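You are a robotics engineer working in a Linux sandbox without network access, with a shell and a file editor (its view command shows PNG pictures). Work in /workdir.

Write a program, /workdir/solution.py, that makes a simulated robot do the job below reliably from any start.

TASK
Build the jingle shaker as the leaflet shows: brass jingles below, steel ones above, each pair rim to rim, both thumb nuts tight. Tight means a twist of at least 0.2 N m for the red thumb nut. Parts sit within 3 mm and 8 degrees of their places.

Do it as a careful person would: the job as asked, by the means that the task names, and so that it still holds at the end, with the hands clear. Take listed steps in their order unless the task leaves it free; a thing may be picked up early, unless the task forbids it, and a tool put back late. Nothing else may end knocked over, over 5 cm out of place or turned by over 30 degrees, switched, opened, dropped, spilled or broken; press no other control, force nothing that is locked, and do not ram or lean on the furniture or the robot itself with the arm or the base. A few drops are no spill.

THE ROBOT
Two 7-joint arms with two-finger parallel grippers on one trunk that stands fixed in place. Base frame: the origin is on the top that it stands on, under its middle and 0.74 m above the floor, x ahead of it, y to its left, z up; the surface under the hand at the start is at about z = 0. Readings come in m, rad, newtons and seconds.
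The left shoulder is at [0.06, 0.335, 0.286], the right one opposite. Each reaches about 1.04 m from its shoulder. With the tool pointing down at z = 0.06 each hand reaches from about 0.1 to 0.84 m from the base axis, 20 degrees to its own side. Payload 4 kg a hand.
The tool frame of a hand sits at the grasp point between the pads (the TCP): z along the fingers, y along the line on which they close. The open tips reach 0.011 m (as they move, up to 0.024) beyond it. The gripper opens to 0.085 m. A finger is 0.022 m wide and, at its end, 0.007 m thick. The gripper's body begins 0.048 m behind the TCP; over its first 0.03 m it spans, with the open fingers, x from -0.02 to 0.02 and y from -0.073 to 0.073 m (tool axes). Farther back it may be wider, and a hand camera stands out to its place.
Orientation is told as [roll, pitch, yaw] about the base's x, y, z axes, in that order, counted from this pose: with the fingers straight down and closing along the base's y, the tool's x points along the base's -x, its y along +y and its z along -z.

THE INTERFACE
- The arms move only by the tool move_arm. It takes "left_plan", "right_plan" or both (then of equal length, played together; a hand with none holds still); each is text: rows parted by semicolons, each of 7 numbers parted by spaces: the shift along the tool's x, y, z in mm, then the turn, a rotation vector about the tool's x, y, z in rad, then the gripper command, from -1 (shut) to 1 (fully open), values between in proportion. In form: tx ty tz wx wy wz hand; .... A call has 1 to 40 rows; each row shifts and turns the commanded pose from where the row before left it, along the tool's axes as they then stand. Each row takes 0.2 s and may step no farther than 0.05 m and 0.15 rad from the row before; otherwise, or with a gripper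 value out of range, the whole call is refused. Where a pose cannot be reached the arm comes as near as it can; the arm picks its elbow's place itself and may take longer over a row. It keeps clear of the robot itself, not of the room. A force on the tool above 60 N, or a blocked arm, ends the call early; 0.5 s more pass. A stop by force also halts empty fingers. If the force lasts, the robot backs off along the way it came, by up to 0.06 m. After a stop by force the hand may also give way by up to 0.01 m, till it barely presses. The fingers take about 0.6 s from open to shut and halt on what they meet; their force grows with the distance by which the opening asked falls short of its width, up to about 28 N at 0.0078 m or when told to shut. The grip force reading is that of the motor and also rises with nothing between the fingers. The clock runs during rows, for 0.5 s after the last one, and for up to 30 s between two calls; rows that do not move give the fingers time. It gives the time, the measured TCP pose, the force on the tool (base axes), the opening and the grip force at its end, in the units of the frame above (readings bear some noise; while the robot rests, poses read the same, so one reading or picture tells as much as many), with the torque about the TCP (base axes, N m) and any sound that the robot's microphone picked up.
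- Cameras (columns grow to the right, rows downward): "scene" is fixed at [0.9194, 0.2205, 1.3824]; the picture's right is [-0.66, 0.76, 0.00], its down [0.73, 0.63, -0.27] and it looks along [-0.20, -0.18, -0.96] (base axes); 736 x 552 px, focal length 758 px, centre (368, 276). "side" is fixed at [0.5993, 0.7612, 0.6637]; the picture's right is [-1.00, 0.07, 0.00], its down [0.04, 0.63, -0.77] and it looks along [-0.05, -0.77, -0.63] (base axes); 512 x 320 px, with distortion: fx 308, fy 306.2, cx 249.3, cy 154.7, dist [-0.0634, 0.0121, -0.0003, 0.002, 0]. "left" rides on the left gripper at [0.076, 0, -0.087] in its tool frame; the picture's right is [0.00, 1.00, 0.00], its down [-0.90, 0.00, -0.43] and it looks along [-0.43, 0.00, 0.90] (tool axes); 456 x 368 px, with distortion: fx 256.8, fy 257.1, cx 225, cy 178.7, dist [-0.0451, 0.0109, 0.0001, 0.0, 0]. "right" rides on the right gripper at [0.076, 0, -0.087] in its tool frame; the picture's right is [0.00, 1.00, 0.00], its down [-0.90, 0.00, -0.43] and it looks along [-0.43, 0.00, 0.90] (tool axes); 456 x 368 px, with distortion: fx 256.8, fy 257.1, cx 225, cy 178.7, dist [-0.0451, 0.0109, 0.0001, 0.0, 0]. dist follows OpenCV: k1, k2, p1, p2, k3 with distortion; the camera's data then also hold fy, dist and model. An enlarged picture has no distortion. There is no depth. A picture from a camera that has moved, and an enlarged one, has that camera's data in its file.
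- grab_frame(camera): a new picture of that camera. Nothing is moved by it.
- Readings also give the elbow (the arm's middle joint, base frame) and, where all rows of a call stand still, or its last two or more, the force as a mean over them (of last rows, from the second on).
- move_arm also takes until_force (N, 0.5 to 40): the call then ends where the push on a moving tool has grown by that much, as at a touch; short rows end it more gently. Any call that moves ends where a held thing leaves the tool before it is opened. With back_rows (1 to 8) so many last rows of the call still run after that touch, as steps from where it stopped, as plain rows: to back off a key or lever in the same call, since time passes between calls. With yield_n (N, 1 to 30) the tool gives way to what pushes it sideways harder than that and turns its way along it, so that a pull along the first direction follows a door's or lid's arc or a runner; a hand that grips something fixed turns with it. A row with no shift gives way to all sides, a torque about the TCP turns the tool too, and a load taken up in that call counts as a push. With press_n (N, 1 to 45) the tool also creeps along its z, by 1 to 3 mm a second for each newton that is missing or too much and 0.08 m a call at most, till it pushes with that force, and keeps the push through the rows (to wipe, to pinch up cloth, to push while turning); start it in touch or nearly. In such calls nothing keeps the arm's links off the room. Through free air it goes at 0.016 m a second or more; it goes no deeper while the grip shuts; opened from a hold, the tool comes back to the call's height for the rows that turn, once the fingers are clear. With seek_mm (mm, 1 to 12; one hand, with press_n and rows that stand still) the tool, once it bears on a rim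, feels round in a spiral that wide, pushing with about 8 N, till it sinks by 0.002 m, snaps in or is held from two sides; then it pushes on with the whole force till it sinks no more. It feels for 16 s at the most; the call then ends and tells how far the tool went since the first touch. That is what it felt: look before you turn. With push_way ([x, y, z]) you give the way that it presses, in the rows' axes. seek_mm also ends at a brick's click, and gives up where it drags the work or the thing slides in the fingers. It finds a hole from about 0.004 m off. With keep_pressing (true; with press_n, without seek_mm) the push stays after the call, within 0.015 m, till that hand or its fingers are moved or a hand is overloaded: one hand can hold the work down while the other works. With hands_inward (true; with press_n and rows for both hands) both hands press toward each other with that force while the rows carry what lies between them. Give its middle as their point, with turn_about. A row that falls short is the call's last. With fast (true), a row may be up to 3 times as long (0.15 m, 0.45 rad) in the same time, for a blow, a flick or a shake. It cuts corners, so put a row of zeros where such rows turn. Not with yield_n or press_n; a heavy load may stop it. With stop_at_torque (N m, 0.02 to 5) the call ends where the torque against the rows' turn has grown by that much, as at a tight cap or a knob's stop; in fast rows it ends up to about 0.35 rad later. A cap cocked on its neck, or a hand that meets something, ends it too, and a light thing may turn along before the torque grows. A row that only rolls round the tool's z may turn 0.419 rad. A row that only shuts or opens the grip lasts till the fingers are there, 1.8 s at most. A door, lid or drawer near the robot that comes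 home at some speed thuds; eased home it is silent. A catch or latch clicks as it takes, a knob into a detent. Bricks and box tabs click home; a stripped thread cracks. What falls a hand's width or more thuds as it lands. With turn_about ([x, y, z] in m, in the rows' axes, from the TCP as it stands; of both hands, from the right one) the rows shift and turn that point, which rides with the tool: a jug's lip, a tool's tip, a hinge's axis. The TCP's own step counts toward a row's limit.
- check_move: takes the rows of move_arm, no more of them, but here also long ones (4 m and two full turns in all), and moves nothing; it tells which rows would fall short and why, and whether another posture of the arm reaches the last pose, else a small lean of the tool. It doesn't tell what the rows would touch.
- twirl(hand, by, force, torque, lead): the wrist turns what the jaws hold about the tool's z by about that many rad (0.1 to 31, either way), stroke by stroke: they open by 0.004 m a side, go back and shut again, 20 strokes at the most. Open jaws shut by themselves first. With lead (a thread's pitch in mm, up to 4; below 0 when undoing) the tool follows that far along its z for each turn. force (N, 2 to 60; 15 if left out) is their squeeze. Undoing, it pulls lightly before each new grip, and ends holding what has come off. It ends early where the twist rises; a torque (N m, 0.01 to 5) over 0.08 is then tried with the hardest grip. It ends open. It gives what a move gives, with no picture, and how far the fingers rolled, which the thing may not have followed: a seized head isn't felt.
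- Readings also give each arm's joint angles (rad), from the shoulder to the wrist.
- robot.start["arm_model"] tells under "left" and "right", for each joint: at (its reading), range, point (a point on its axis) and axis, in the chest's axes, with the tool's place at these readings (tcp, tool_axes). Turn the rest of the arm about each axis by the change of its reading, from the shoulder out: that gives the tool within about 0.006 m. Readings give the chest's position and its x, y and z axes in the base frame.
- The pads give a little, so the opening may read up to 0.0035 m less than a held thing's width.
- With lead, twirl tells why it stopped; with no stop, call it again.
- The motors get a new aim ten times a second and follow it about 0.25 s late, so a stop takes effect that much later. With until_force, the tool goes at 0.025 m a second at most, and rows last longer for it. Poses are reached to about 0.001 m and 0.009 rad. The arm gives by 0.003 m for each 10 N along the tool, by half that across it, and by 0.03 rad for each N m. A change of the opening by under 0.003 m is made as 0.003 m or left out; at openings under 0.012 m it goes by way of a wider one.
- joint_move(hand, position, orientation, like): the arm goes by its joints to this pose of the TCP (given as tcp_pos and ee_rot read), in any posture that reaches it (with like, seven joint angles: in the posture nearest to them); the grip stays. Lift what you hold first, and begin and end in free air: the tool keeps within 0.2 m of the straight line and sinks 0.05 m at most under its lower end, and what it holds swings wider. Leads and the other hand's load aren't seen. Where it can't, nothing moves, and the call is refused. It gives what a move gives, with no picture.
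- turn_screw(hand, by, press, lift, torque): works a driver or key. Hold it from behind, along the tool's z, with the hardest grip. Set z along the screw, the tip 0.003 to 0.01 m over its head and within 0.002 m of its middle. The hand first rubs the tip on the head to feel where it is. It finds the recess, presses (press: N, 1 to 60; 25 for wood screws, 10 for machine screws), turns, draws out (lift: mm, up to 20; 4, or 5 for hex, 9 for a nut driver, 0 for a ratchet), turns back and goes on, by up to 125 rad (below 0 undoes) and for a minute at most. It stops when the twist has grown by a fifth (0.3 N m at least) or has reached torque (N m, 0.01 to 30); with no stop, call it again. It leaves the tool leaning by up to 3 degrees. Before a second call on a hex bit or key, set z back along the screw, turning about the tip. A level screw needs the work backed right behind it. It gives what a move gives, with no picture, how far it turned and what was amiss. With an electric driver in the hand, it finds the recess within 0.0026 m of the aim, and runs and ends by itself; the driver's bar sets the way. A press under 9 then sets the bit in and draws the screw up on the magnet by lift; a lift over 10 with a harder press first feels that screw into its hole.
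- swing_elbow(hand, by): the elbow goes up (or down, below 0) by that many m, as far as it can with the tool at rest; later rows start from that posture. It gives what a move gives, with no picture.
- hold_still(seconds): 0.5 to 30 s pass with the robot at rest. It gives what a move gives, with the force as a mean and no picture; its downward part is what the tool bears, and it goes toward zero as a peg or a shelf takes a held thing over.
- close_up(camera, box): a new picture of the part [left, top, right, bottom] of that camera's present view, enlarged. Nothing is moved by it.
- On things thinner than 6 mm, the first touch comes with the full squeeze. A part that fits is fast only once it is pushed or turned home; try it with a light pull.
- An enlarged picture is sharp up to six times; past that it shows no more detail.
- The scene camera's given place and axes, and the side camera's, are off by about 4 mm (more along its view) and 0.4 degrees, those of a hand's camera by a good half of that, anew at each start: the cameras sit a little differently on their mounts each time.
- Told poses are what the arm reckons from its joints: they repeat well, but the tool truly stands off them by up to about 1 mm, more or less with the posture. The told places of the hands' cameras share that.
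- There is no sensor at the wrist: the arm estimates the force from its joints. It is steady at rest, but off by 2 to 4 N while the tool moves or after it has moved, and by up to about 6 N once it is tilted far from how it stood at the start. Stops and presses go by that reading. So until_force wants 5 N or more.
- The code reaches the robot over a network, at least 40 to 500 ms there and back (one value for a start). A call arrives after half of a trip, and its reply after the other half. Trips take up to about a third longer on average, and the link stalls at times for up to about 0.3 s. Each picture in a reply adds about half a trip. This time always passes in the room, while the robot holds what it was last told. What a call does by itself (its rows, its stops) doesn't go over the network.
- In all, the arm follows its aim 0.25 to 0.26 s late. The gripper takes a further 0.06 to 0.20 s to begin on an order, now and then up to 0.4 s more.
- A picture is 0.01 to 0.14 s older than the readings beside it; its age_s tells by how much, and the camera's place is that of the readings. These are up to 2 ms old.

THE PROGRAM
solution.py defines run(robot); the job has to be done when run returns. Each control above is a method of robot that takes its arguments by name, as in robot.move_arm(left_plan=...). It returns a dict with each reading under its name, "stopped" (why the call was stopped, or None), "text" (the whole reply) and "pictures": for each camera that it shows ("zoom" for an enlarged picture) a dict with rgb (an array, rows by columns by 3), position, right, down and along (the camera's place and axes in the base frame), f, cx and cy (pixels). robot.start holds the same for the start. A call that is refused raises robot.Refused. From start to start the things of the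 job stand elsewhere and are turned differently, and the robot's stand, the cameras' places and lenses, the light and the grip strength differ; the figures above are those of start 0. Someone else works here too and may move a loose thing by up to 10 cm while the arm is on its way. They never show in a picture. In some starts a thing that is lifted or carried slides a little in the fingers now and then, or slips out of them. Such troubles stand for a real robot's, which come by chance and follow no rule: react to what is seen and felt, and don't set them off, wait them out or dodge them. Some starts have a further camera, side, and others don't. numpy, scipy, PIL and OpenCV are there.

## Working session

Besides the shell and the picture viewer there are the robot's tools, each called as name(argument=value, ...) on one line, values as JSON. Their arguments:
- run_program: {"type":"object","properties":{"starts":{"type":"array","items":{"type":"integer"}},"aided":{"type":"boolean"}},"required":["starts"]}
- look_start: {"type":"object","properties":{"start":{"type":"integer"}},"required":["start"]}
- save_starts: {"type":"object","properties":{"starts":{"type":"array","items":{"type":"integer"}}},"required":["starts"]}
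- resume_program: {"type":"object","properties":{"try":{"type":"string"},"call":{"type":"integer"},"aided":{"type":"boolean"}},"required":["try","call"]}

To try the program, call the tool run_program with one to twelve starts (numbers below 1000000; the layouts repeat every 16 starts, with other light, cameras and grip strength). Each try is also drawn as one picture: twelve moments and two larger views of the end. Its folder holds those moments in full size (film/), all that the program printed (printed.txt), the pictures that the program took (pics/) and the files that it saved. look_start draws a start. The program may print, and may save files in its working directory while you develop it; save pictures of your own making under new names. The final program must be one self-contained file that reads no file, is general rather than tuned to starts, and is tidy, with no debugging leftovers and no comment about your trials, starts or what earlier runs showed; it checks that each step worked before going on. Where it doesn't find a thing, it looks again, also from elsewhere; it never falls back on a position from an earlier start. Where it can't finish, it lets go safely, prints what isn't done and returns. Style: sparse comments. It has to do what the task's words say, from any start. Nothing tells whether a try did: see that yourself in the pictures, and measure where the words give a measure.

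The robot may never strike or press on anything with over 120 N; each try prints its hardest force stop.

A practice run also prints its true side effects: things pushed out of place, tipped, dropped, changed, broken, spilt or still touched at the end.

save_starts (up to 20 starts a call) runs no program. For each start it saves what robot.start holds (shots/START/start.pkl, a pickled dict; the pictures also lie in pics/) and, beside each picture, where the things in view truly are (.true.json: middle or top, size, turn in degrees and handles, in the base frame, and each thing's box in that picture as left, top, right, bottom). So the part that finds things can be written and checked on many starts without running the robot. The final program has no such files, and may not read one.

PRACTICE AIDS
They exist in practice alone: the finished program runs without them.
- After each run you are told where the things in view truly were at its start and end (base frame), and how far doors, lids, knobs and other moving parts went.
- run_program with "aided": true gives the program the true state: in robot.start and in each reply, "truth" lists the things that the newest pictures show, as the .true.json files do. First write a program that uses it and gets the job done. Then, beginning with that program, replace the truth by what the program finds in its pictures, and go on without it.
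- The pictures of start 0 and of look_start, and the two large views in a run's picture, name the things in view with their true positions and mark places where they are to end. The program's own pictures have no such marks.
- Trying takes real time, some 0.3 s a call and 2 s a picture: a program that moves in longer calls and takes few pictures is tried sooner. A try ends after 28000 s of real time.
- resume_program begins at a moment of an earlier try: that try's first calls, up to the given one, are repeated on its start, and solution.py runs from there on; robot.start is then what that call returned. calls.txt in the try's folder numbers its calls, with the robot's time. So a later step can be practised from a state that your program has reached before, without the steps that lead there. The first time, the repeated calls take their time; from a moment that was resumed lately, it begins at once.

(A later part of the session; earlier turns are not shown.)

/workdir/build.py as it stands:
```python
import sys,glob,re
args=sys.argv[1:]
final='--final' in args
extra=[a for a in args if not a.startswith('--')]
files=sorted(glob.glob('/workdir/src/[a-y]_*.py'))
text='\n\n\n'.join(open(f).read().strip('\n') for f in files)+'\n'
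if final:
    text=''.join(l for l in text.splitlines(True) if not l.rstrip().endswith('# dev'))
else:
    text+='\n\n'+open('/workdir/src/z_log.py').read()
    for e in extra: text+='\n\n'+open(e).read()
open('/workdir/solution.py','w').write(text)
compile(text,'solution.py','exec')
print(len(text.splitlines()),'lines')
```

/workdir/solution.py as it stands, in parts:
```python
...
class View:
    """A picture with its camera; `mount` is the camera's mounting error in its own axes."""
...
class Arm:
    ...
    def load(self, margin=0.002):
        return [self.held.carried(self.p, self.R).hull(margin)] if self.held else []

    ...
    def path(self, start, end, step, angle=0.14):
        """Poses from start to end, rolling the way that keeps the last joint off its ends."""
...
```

```bash
cd /workdir && sed -n 295,325p runs/022_start27/log.txt | cut -c1-260; echo; sed -n 650,690p runs/022_start44/log.txt | cut -c1-260
```

```text
    l 386.5 [0.5444 0.0183 0.1466] e [ 0.3 -0.4 -0.4] [-3  3  2] F [0.5 1.  2.2] Tz -0.08 w 0.0563 0.1 q [ 0.6  0.8  0.1  1.2 -0.   1.1 -0.1] ed 4 gap 116  
  FIT inspect #75 spacer black score 0.97 [535.6  36.    9.6] d [-0.8  0.2 -0.9] tilt 89.8 
way 47.4149 left [-0.0019  0.      0.0123] 2.8116
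relay 11.2593 0.1692 left [0.0084 0.     0.0126] 2.1416 [ 0.5725 -0.1525  0.026 ] [-0. -0.  1.]
  travel left [0.5355 0.0357 0.0677] cost 0.0 1
    l 396.0 [0.5353 0.0353 0.1393] e [-0.2 -0.4 -0. ] [-2 -1  1] F [-0.2 -0.9  0.5] Tz 0.08 w 0.0344 0.1 q [ 0.3  0.8  0.1  1.3 -0.7  1.3 -1. ] ed 14 gap 126  
    l 399.8 [0.5354 0.0352 0.0678] e [-0.1 -0.5  0.1] [-1  1 -2] F [0.1 1.4 0.4] Tz 0.05 w 0.0344 0.2 q [ 0.3  0.9  0.1  1.3 -0.7  1.2 -0.9] ed 16 gap 121  
    l 400.9 [0.5356 0.0351 0.0683] e [ 0.1 -0.6  0.6] [-2 -1 -1] F [0.  1.4 0.4] Tz 0.05 w 0.0344 0.0 q [ 0.3  0.9  0.1  1.3 -0.7  1.2 -0.9] ed 16 gap 121  
  FIT before pick #76 spacer black score 0.87 [535.5  35.3   9.5] d [-0.2 -0.7 -0.1] tilt 90.0 
    l 402.4 [0.5354 0.0355 0.058 ] e [0.1 0.4 0.4] [ 0 -2  1] F [-0.6  2.2  1.8] Tz 0.03 w 0.0344 0.0 q [ 0.3  1.   0.1  1.3 -0.7  1.1 -0.9] ed 15 gap 121  
    l 404.7 [0.5355 0.0352 0.0278] e [0.2 0.1 0.2] [ 0 -2  1] F [-1.6  0.1  0.5] Tz 0.15 w 0.0344 0.2 q [ 0.3  1.   0.1  1.3 -0.7  1.1 -0.9] ed 14 gap 118  
    l 406.4 [0.5356 0.0351 0.0281] e [0.3 0.  0.5] [ 0 -2 -1] F [-1.5 -0.1  0.9] Tz 0.15 w 0.0199 25.0 q [ 0.3  1.   0.1  1.3 -0.7  1.1 -0.9] ed 14 gap 118  
    l 407.9 [0.5359 0.0353 0.0477] e [0.6 0.2 0.1] [ 2 -3 -1] F [ 0.1  1.1 -1.2] Tz -0.1 w 0.0199 24.7 q [ 0.3  1.   0.1  1.3 -0.7  1.1 -0.9] ed 15 gap 120  
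  travel left [ 0.5557 -0.1594  0.0557] cost 0.2 1
    l 413.2 [ 0.5556 -0.1592  0.1515] e [-0.1  0.2 -0.1] [ 2  1 -6] F [-0.6  0.   0.1] Tz 0.01 w 0.0199 24.6 q [ 1.5  1.2  0.9  1.1  0.3  1.  -1.7] ed 130 gap 49  
    l 417.9 [ 0.5556 -0.1589  0.0565] e [-0.1  0.5  0.8] [ 1  0 -6] F [-2.9  1.6  1.2] Tz -0.26 w 0.0199 24.3 q [ 1.5  1.4  0.8  1.   0.2  0.9 -1.8] ed 135 gap 29  
    l 419.0 [ 0.5556 -0.1589  0.0569] e [-0.1  0.5  1.2] [ 0  2 -5] F [-2.9  1.5  1.1] Tz -0.21 w 0.0199 24.7 q [ 1.5  1.4  0.8  1.   0.2  0.9 -1.8] ed 135 gap 29  
  FIT hold #77 spacer black score 0.89 [ 572.3 -152.2   56.8] d [ 0.  -0.1 -0.3] tilt 0.3 
    l 420.5 [ 0.5556 -0.1594  0.0363] e [-0.2 -0.1  0.2] [ 2 -4 -8] F [-1.1  0.1  1.4] Tz -0.03 w 0.0199 24.9 q [ 1.5  1.4  0.8  1.   0.2  0.9 -1.8] ed 133 gap 17  
    l 422.1 [ 0.5564 -0.1613  0.0311] e [ 0.6 -2.   4.7] [-8  0 -5] F [-3.3  1.9  1.5] Tz -0.4 w 0.0199 24.9 q [ 1.5  1.4  0.8  1.   0.2  0.9 -1.8] ed 132 gap 16  {'the left forearm leant on something, up to 15 N': ''}
    l 423.6 [ 0.5548 -0.1631  0.0315] e [-1.  -3.8  5.1] [-7  0  1] F [-3.5  1.8  1.2] Tz -0.46 w 0.0288 0.0 q [ 1.5  1.4  0.8  1.   0.2  0.9 -1.8] ed 130 gap 16  {'the left forearm leant on something, up to 18 N': ''}
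    l 426.5 [ 0.556  -0.1596  0.1401] e [ 0.2 -0.3  1. ] [0 2 3] F [-1.1  2.1  1.3] Tz -0.34 w 0.0288 0.0 q [ 1.5  1.2  0.8  1.   0.3  1.  -1.7] ed 128 gap 46  {'the left forearm leant on something, up to 18 N': ''}
  elbow 0.1283 [ 0.556  -0.1596  0.1401]
  elbow 0.0352 [ 0.5562 -0.1592  0.1399]
  travel left [0.47 0.42 0.39] cost 0.2 1
    l 432.9 [0.4704 0.4208 0.3898] e [ 0.4  0.8 -0.2] [0 0 3] F [-0.9 -2.1  0.6] Tz 0.0 w 0.0288 0.1 q [-0.   0.3  0.2  1.3 -0.1  1.6  0.1] ed 16 gap 143  
  travel right [ 0.5873 -0.1488  0.147 ] cost 0.0 1
    r 435.6 [ 0.587  -0.1483  0.1472] e [-0.3  0.5  0.2] [-3  6  4] F [-1.2  0.   1. ] Tz 0.01 w 0.0563 0.0 q [ 0.4  0.7  0.2  1.3 -0.1  1.1  0.2] ed 27 gap 38  
    r 436.7 [ 0.5869 -0.1483  0.147 ] e [-0.4  0.5 -0. ] [-2  5  2] F [-0.2  0.3  2. ] Tz 0.02 w 0.0563 0.0 q [ 0.4  0.7  0.2  1.3 -0.1  1.1  0.2] ed 26 gap 38  
  FIT inspect #78 spacer black score 0.82 [ 571.2 -155.6   25. ] d [-1.9 -1.  -5.9] tilt 0.1 
way 0.1676 left [0.001  0.     0.0121] 2.9716

  travel right [ 0.47 -0.42  0.39] cost 0.0 1
    r 770.1 [ 0.4694 -0.4209  0.3895] e [-0.6 -0.9 -0.5] [ 2 -2  0] F [-0.5  0.8  1. ] Tz -0.09 w 0.0356 0.1 q [-0.1  0.2  0.2  1.3 -0.1  1.6  0.1] ed 16 gap 79  
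  travel left [0.3742 0.2616 0.147 ] cost 0.0 1
    l 772.5 [0.3735 0.2615 0.1476] e [-0.7 -0.1  0.6] [ 1  4 -4] F [0.5 1.  0.8] Tz -0.03 w 0.056 0.2 q [ 0.3  0.3  0.1  2.1 -0.   0.7  0.2] ed 7 gap 108  
    l 773.6 [0.374  0.2618 0.148 ] e [-0.2  0.2  1. ] [-1  4  0] F [0.5 1.2 0.8] Tz -0.02 w 0.056 0.1 q [ 0.3  0.3  0.1  2.1 -0.   0.7  0.2] ed 7 gap 108  
  FIT inspect #158 nut red score 0.91 [355.  267.8  18.5] d [ 0.3  0.1 -6.8] tilt 44.8 
way 32.8851 right [0.0019 0.     0.0141] 2.6416
relay 34.7072 0.0199 right [0.0023 0.     0.0143] 2.5416 [ 0.5775 -0.04    0.015 ] [-0. -0.  1.]
  travel left [0.47 0.42 0.39] cost 0.0 1
    l 783.8 [0.4705 0.4199 0.3905] e [ 0.5 -0.1  0.5] [ 2 -2  3] F [-2.   0.5  1.2] Tz 0.03 w 0.056 0.2 q [ 0.1  0.3  0.4  1.3 -0.1  1.6  0.1] ed 29 gap 110  
  travel right [0.351  0.2619 0.0736] cost 0.1 1
    r 789.3 [0.3491 0.2622 0.1496] e [-1.9  0.3 -1. ] [1 0 0] F [-0.8  0.1  1.3] Tz -0.16 w 0.0387 0.0 q [ 1.1  0.7 -0.2  1.5  0.8  0.6  0.6] ed 40 gap 56  
    r 793.2 [0.3497 0.2607 0.0739] e [-1.3 -1.2  0.3] [1 0 4] F [-0.6 -0.1  1.1] Tz -0.13 w 0.0387 0.2 q [ 1.2  0.8 -0.1  1.6  0.9  0.4  0.4] ed 21 gap 50  
    r 794.4 [0.3508 0.2612 0.0742] e [-0.2 -0.7  0.6] [3 1 4] F [-0.3  0.3  2.1] Tz -0.15 w 0.0387 0.1 q [ 1.2  0.8 -0.1  1.6  0.9  0.4  0.5] ed 20 gap 50  
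  FIT before pick #159 nut red score 0.88 [354.3 267.6  17.2] d [-1.1 -0.3 -1.6] tilt 41.6 
    r 795.8 [0.3491 0.261  0.063 ] e [-1.7 -0.9  0. ] [-1  1  2] F [-0.5 -0.1  1.5] Tz -0.14 w 0.0387 0.0 q [ 1.1  0.8 -0.1  1.6  0.9  0.4  0.5] ed 32 gap 48  
    r 798.1 [0.3498 0.2607 0.0331] e [-1.  -1.2  0.1] [ 0 -1  2] F [ 0.7 -0.3  2.1] Tz -0.02 w 0.0387 0.0 q [ 1.2  0.9 -0.1  1.6  0.9  0.4  0.4] ed 21 gap 45  
    r 799.5 [0.3498 0.2608 0.0334] e [-1.  -1.1  0.4] [ 0 -1  2] F [ 0.7 -0.2  2.3] Tz -0.01 w 0.0272 20.1 q [ 1.2  0.9 -0.1  1.6  0.9  0.4  0.4] ed 21 gap 45  
    r 801.0 [0.3505 0.2612 0.0537] e [-0.3 -0.7  0.7] [2 0 2] F [-0.2 -0.1  1. ] Tz -0.18 w 0.0272 20.6 q [ 1.1  0.9 -0.1  1.6  0.9  0.4  0.5] ed 28 gap 47  
  travel right [ 0.3923 -0.1913  0.157 ] cost 0.3 1
    r 806.3 [ 0.3938 -0.1925  0.1588] e [ 1.5 -1.2  1.8] [-7 -7  2] F [-0.5  0.   2.4] Tz -0.15 w 0.0272 20.4 q [-0.8  0.6 -1.2  2.2  0.2  0.5  1.1] ed 185 gap 85  {'the right upper arm leant on something, up to 24 N': ''}
    r 807.4 [ 0.3938 -0.1924  0.1587] e [ 1.5 -1.1  1.7] [-7 -7  2] F [-0.5  0.2  2.4] Tz -0.15 w 0.0272 21.0 q [-0.8  0.6 -1.2  2.2  0.2  0.5  1.1] ed 185 gap 85  {'the right upper arm leant on something, up to 17 N': ''}
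  FIT sight_frame #160 frame None score 0.81 [ 503.3 -167.9   -0. ] d [-0.6 -0.6 -0. ] tilt 0.0 yaw 173.67
  FIT hold #161 nut red score 0.85 [ 395.3 -182.1  144.8] d [0.4 0.5 0. ] tilt 1.8 
  FIT post #162 frame None score 0.81 [ 503.6 -168.7   -0. ] d [-0.3 -1.3 -0. ] tilt 0.0 yaw 173.42
    r 809.5 [ 0.3945 -0.1671  0.1574] e [ 0.  -0.6  0.4] [-1  0  3] F [ 0.7 -0.3  0.7] Tz -0.03 w 0.0272 20.8 q [-0.7  0.6 -1.1  2.2  0.1  0.5  1. ] ed 171 gap 84  {'the right upper arm leant on something, up to 17 N': ''}
    r 811.0 [ 0.3945 -0.1663  0.1325] e [ 0.   0.2 -0.4] [-1  0  5] F [-0.4 -0.5  1.3] Tz -0.16 w 0.0272 20.7 q [-0.7  0.6 -1.   2.2  0.2  0.4  1. ] ed 173 gap 83  
    r 812.7 [ 0.3946 -0.1666  0.1254] e [ 0.1 -0.1 -0.5] [-1  0  3] F [ 1.2 -0.9  1. ] Tz -0.06 w 0.0268 20.7 q [-0.7  0.6 -1.   2.2  0.2  0.4  1. ] ed 173 gap 83  
  FIT hold #163 nut red score 0.87 [ 396.4 -156.4  111.6] d [-0.1  0.   0.1] tilt 0.6 
    r 814.5 [ 0.3946 -0.1667  0.1262] e [ 0.1 -0.2  0.3] [-1  0  3] F [ 1.3 -0.7  1.1] Tz -0.03 w 0.036 0.1 q [-0.7  0.6 -1.   2.2  0.2  0.4  1. ] ed 173 gap 83  
    r 815.7 [ 0.3945 -0.1667  0.1432] e [ 0.  -0.2  0.3] [-1  0  3] F [ 0.3 -0.7  0.9] Tz -0.18 w 0.036 0.1 q [-0.7  0.6 -1.1  2.2  0.2  0.4  1. ] ed 172 gap 83  
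  FIT seat #164 nut red score 0.90 [ 396.5 -156.6  111.4] d [ 0.1 -0.2 -0.4] tilt 0.7 
=== TIGHTEN t 815.7
stances [(1.3, 'left', 'nut'), (1.7, 'right', 'nut'), (1.8, 'left', 'nut')]
  elbow 0.1723 [ 0.3945 -0.1667  0.1432]
  elbow 0.077 [ 0.3946 -0.1668  0.143 ]
  travel right [ 0.47 -0.42  0.39] cost 0.1 1
    r 822.5 [ 0.4707 -0.4196  0.3895] e [ 0.7  0.4 -0.5] [ 3 -3  2] F [-0.5  0.5  0.3] Tz -0.13 w 0.036 0.0 q [-0.2  0.3 -0.   1.3  0.   1.6  0. ] ed 4 gap 80  
  travel left [ 0.5138 -0.1789  0.2015] cost 0.0 1
    l 826.3 [ 0.514  -0.1785  0.2011] e [ 0.2  0.4 -0.4] [0 1 5] F [ 1.6  0.9 -0.4] Tz 0.01 w 0.056 0.1 q [ 0.8  0.9 -0.   0.8  0.   1.3 -0.1] ed 6 gap 69  
    l 827.4 [ 0.5142 -0.1782  0.2016] e [0.4 0.7 0.1] [-1  1  5] F [ 1.5  1.  -0.3] Tz 0.01 w 0.056 0.1 q [ 0.8  0.9 -0.   0.8  0.   1.3 -0.1] ed 7 gap 70  
```

```bash
cd /workdir && ls runs/022_start44 runs/022_start44/film; grep -n "" runs/022_start44/calls.txt | sed -n 1,3p
```

```text
runs/022_start44:
calls.txt
film
film.png
log.pkl
log.txt
pics
printed.txt
solution.py
state_00_64.pkl
state_01_102.pkl
state_02_139.pkl
state_03_178.pkl
state_04_210.pkl
state_05_243.pkl
state_06_276.pkl
state_07_321.pkl
state_08_359.pkl
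state_09_407.pkl
state_10_442.pkl
state_11_477.pkl
state_12_512.pkl
state_13_545.pkl
state_14_577.pkl
state_15_609.pkl
state_16_647.pkl
state_17_681.pkl
state_18_727.pkl
state_19_764.pkl
state_20_1004.pkl
state_20_815.pkl

runs/022_start44/film:
00_0s.png
01_39s.png
02_86s.png
03_125s.png
04_197s.png
05_270s.png
06_422s.png
07_580s.png
08_723s.png
09_849s.png
10_1048s.png
11_1210s.png
1:1 1.0 s move_arm
2:2 2.4 s move_arm
3:3 8.1 s move_arm
```

View /workdir/runs/022_start44/film.png

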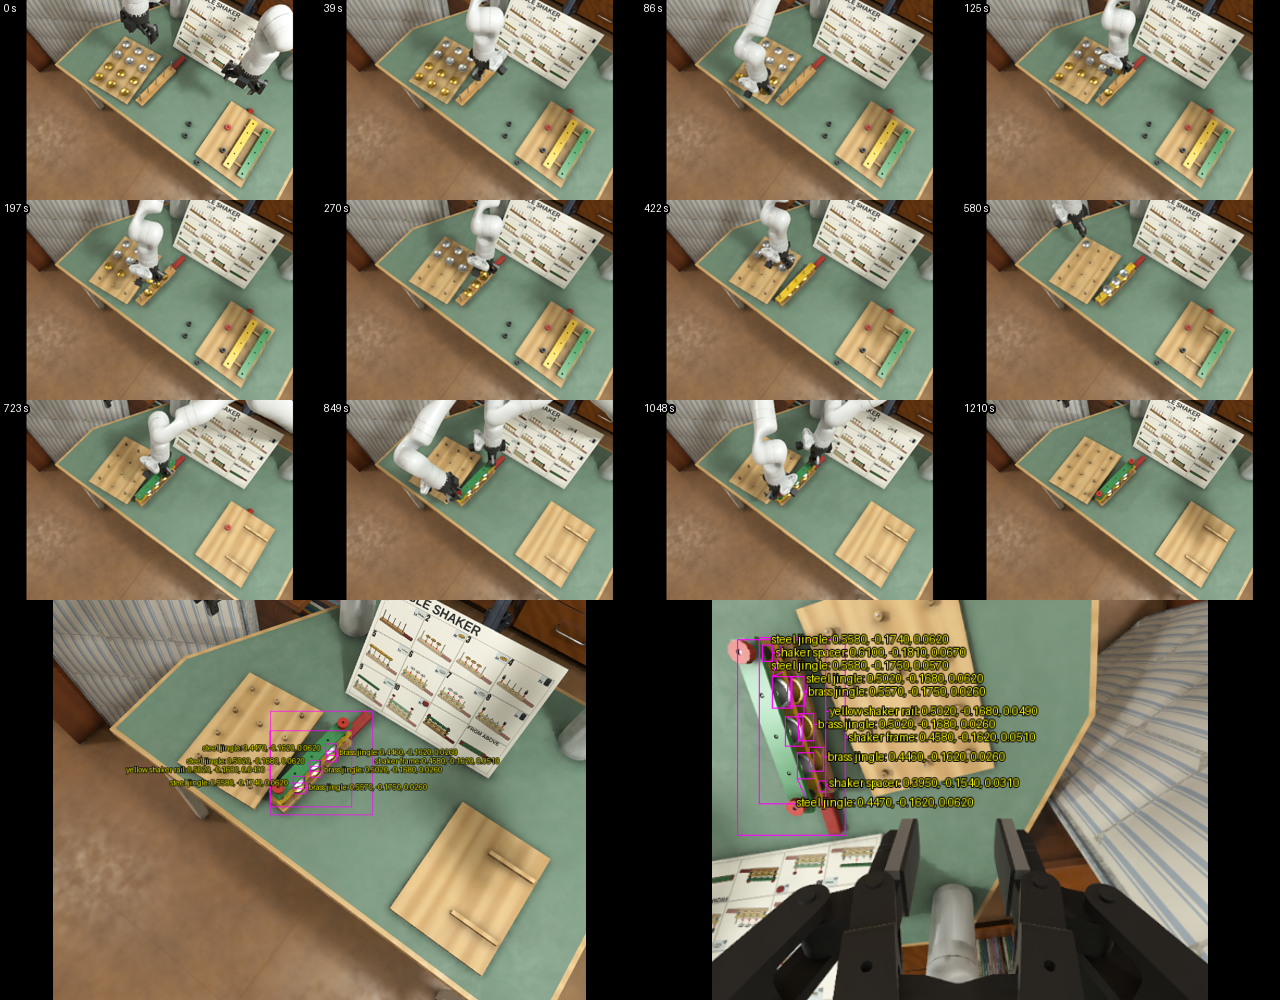

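```bash
cd /workdir && ls runs/022_start44/pics | head -20; ls shots; ls shots/12/pics shots/28/pics 2>/dev/null
```

```text
000_left.json
000_left.png
000_right.json
000_right.png
000_scene.json
000_scene.png
000_side.json
000_side.png
008_scene.json
008_scene.png
012_right.json
012_right.png
013_zoom.json
013_zoom.png
014_zoom.json
014_zoom.png
015_zoom.json
015_zoom.png
019_zoom.json
019_zoom.png
0
1
10
1002
11
12
13
14
15
16
18
2
26
28
3
4
42
5
50010
6
7
8
9
shots/12/pics:
000_left.json
000_left.png
000_left.true.json
000_right.json
000_right.png
000_right.true.json
000_scene.json
000_scene.png
000_scene.true.json
000_side.json
000_side.png
000_side.true.json

shots/28/pics:
000_left.json
000_left.png
000_left.true.json
000_right.json
000_right.png
000_right.true.json
000_scene.json
000_scene.png
000_scene.true.json
000_side.json
000_side.png
000_side.true.json
```

look_start(start=44)

```text
t: 0.0
left_tcp_pos: [0.4368, 0.1463, 0.29]
left_ee_rot: [-0.002, 0.0, 0.002]
left_contact_force: [0.0, 0.0, 0.0]
left_wrist_torque: [0.0, 0.0, 0.0]
left_width: 0.0852
left_grip_force: 0.0
left_joint angles: [-0.038, 0.36, -0.686, 1.56, 0.232, 1.304, 2.463]
left_elbow: [0.2042, 0.3421, 0.681]
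right_tcp_pos: [0.4862, -0.2425, 0.3311]
right_ee_rot: [0.0, 0.0, -0.002]
right_contact_force: [0.0, 0.0, 0.0]
right_wrist_torque: [0.0, 0.0, 0.0]
right_width: 0.0852
right_grip_force: 0.1
right_joint angles: [-0.485, 0.52, -1.147, 1.396, 0.471, 1.518, 2.506]
right_elbow: [0.2361, -0.433, 0.6537]
chest position: [-0.0001, -0.0001, 0.2857]
chest axes: [[1.0, -0.0003, 0.0], [0.0003, 1.0, 0.0], [0.0, 0.0, 1.0]]
pictures: runs/023_start44/pics/000_scene.png, runs/023_start44/pics/000_right.png, runs/023_start44/pics/000_left.png, runs/023_start44/pics/000_side.png
```

```bash
cd /workdir && python -c "
from PIL import Image
a=Image.open('runs/022_start44/pics/000_scene.png'); b=Image.open('runs/022_start44/pics/000_side.png').resize((883,552))
c=Image.new('RGB',(736+883,552)); c.paste(a,(0,0)); c.paste(b,(736,0)); c.save('/tmp/a.png')"; cat runs/022_start44/pics/000_scene.json; cat runs/022_start44/pics/000_side.json
```

```text
{"position": [0.8759, 0.1098, 1.0365], "right": [-0.5731, 0.8195, 0.0], "down": [0.7676, 0.5369, -0.35], "along": [-0.2869, -0.2006, -0.9367], "f": 641.7, "cx": 368.0, "cy": 276.0, "age_s": 0.03}{"position": [0.9415, -0.7377, 0.642], "right": [0.8434, 0.5372, 0.0], "down": [0.3258, -0.5116, -0.7951], "along": [-0.4271, 0.6706, -0.6065], "f": 373.0, "cx": 249.3, "cy": 154.7, "fy": 370.9, "dist": [-0.0634, 0.0121, -0.0003, 0.002, 0], "model": "radial", "age_s": 0.029}
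```

View /tmp/a.png

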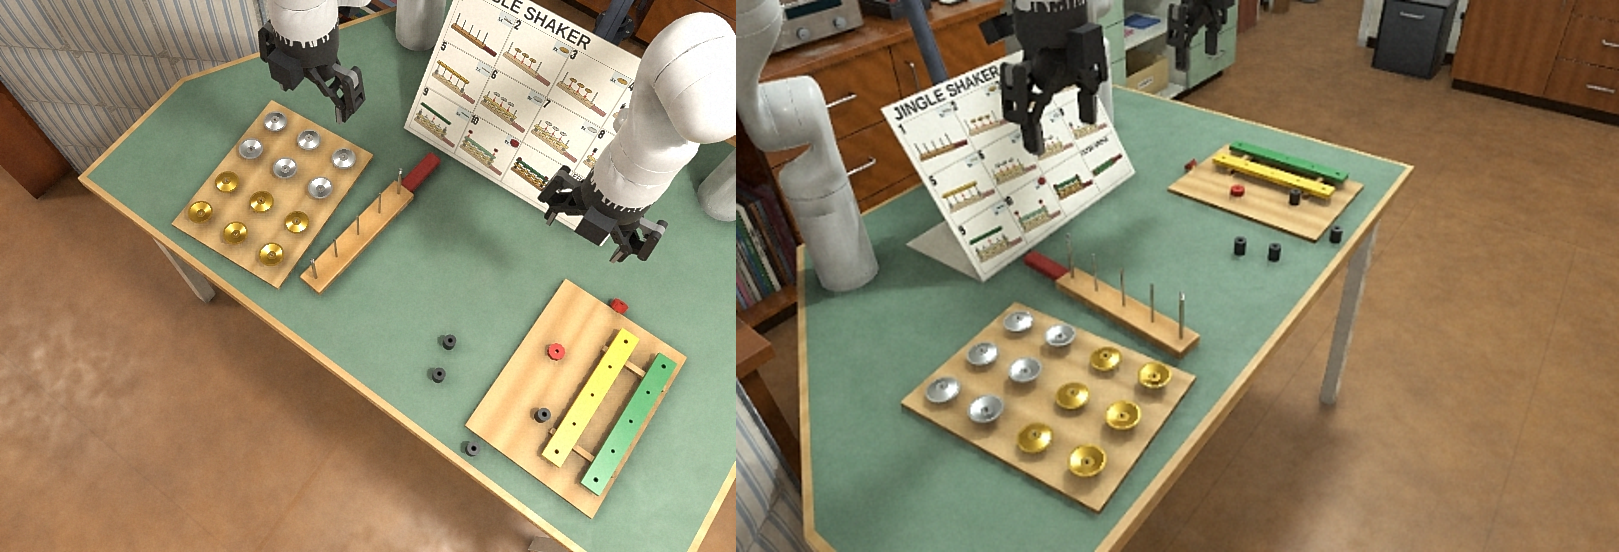

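```bash
cd /workdir && python build.py >/dev/null && cat > /tmp/m.py <<'E'
import sys; sys.path.insert(0,'/workdir')
import os; os.chdir('/tmp')
import importlib.util, pickle, numpy as np, cv2
spec=importlib.util.spec_from_file_location('S','/workdir/solution.py'); S=importlib.util.module_from_spec(spec); spec.loader.exec_module(S)
ims=[]
for s in list(range(16)):
    st=pickle.load(open('/workdir/shots/%d/start.pkl'%s,'rb'))
    v=S.View(st['pictures']['scene'])
    im=cv2.resize(v.rgb.astype(np.uint8),(490,368))
    cv2.putText(im,str(s),(5,25),0,0.9,(255,0,0),2)
    ims.append(im)
M=np.vstack([np.hstack(ims[i:i+4]) for i in range(0,16,4)])
cv2.imwrite('/tmp/a.png',M[...,::-1])
E
python /tmp/m.py
```

```text
(no output)
```

View /tmp/a.png

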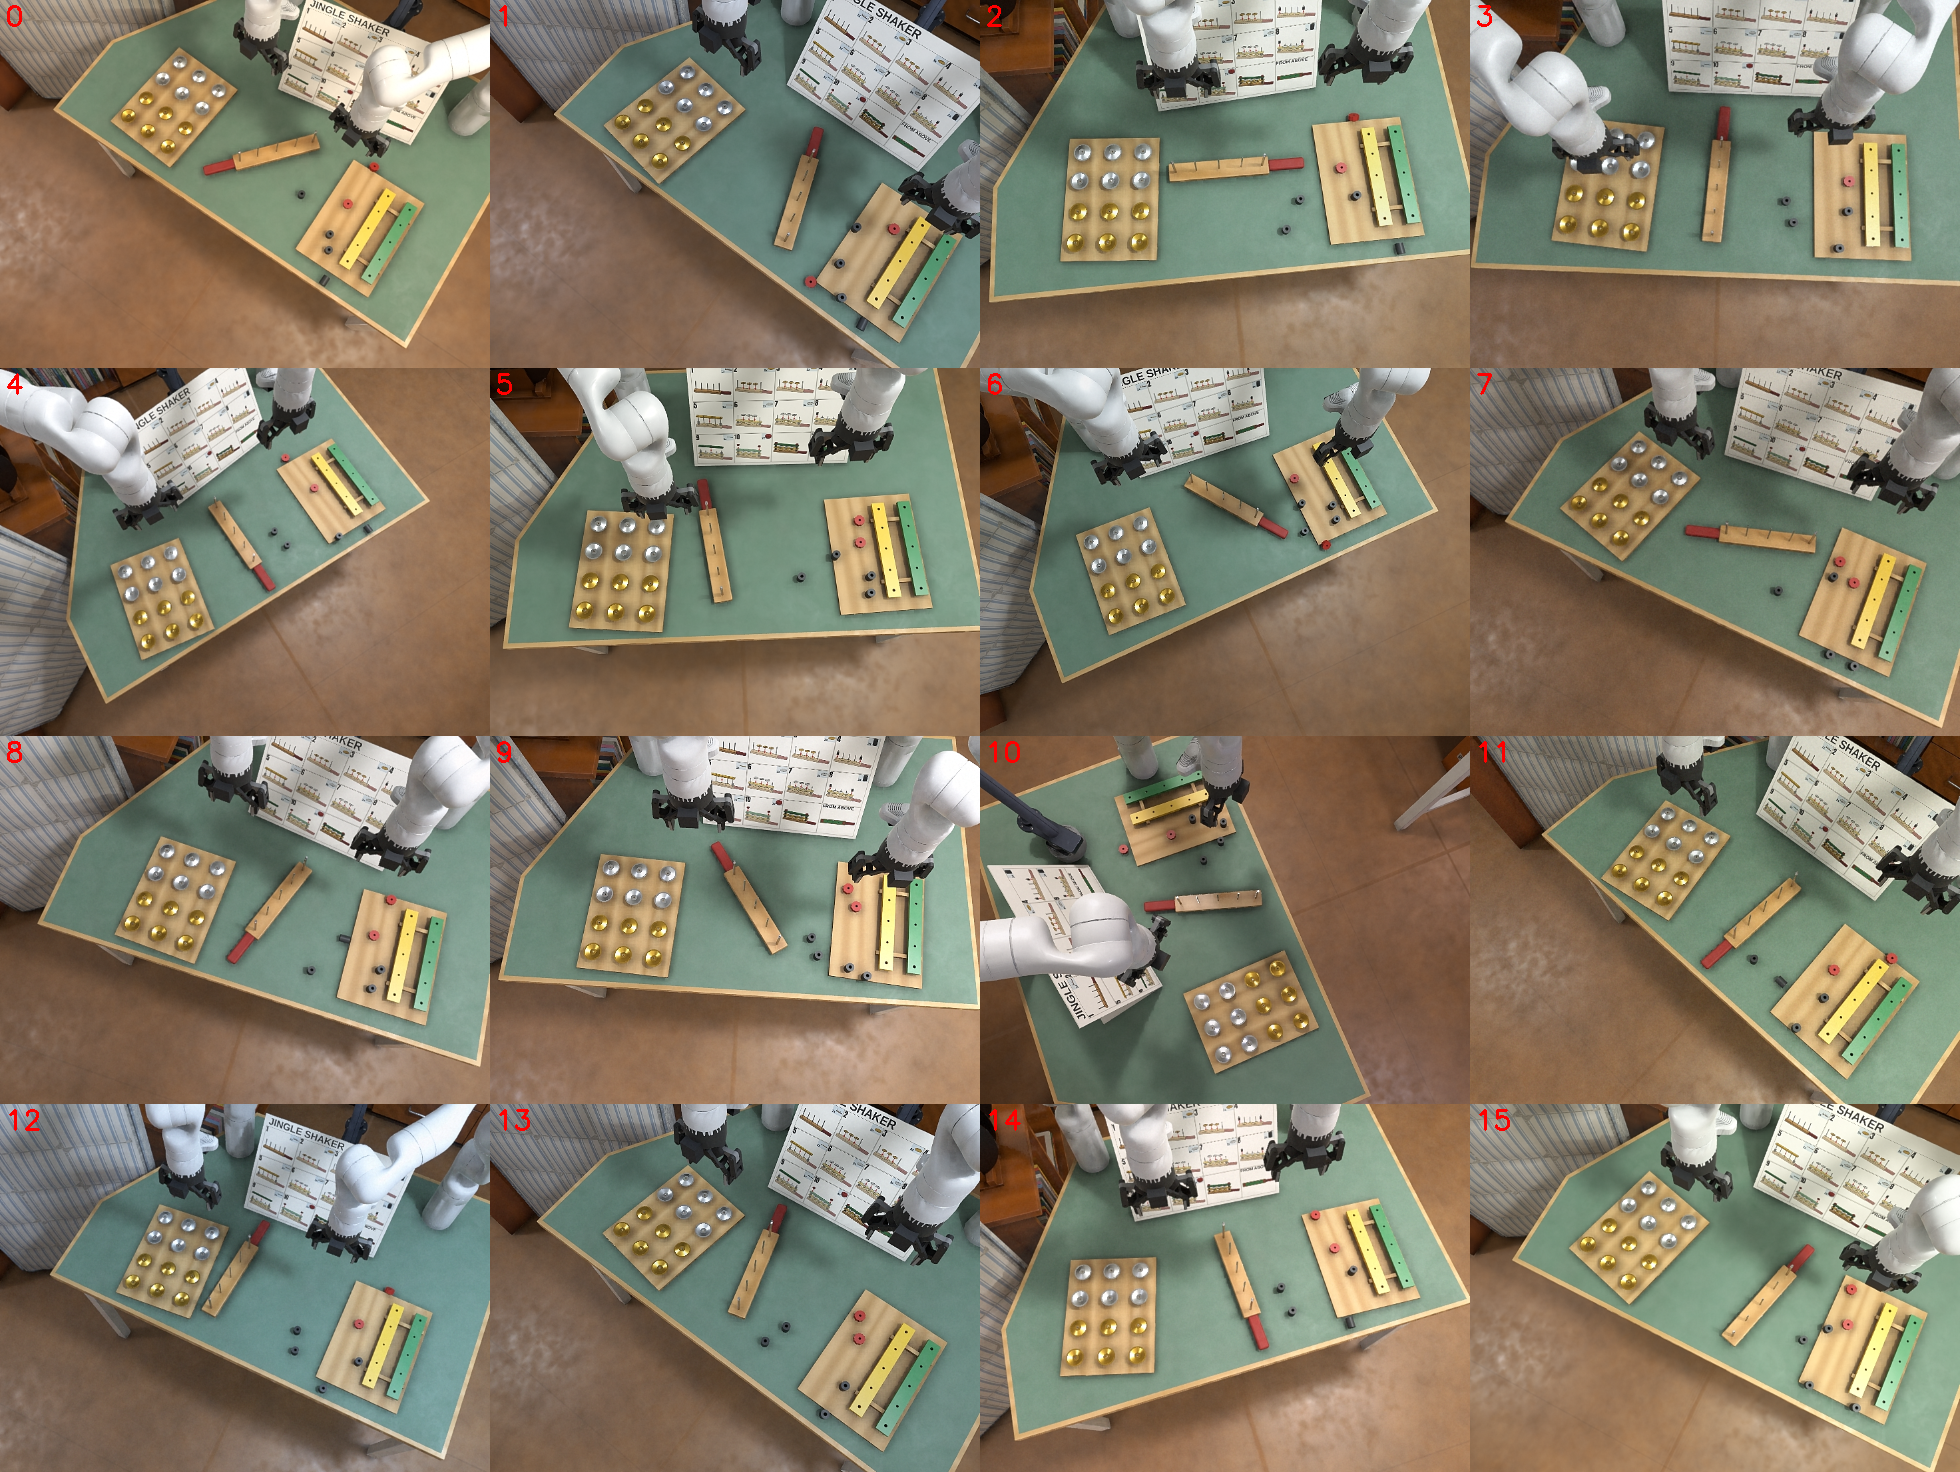

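```bash
cd /workdir && cat > /tmp/m.py <<'E'
import sys; sys.path.insert(0,'/workdir')
import os; os.chdir('/tmp')
import importlib.util, pickle, numpy as np, cv2
spec=importlib.util.spec_from_file_location('S','/workdir/solution.py'); S=importlib.util.module_from_spec(spec); spec.loader.exec_module(S)
ims=[]
for s in sorted(map(int,os.listdir('/workdir/shots'))):
    st=pickle.load(open('/workdir/shots/%d/start.pkl'%s,'rb'))
    if 'side' not in st['pictures']: continue
    v=S.View(st['pictures']['side'])
    im=v.rgb.astype(np.uint8).copy()
    cv2.putText(im,str(s),(5,25),0,0.9,(255,0,0),2)
    ims.append(im); sys.stdout.write('%d %s %s\n'%(s,v.p,v.R[:,2]))
while len(ims)%4: ims.append(0*ims[0])
M=np.vstack([np.hstack(ims[i:i+4]) for i in range(0,len(ims),4)])
cv2.imwrite('/tmp/a.png',M[...,::-1])
E
python /tmp/m.py
```

```text
0 [0.5993 0.7612 0.6637] [-0.0514 -0.7725 -0.6329]
1 [ 0.9979 -0.4956  0.8892] [-0.4239  0.3724 -0.8256]
2 [0.9629 0.5855 0.7503] [-0.3745 -0.6114 -0.6971]
3 [0.968  0.5098 0.7773] [-0.4233 -0.5372 -0.7295]
4 [ 1.1402 -0.6023  0.6657] [-0.6028  0.5053 -0.6175]
5 [1.0525 0.4522 0.8121] [-0.4442 -0.5055 -0.7397]
6 [ 0.9649 -1.1392  0.8301] [-0.3443  0.7439 -0.5728]
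7 [ 1.1734 -0.8352  1.0238] [-0.4589  0.5459 -0.701 ]
8 [0.8816 0.731  0.7148] [-0.2871 -0.6987 -0.6553]
9 [0.9659 0.6587 1.2023] [-0.2826 -0.4933 -0.8227]
10 [1.3246 0.1931 1.0974] [-0.6329 -0.1307 -0.7631]
11 [1.1053 0.5317 0.619 ] [-0.5255 -0.6236 -0.5787]
12 [ 1.1375 -0.8109  1.0082] [-0.4578  0.5413 -0.7053]
13 [ 0.9601 -0.7317  1.1685] [-0.3033  0.4836 -0.8211]
14 [ 1.2701 -0.6057  1.0675] [-0.5399  0.4223 -0.7282]
15 [ 1.0647 -0.7205  0.6645] [-0.5275  0.5786 -0.6221]
16 [0.7417 0.7046 1.2116] [-0.1445 -0.5228 -0.8401]
18 [ 1.0477 -0.6991  0.6439] [-0.5205  0.6369 -0.5688]
26 [ 1.2635 -0.1052  0.7284] [-0.7472 -0.0257 -0.6641]
28 [0.9642 0.4938 0.8146] [-0.3879 -0.529  -0.7548]
42 [ 0.9185 -0.3551  0.8706] [-0.3511  0.403  -0.8452]
1002 [ 1.2312 -0.0531  0.67  ] [-0.7589  0.073  -0.6472]
50010 [1.206  0.0451 0.7167] [-0.7262 -0.0231 -0.6871]
```

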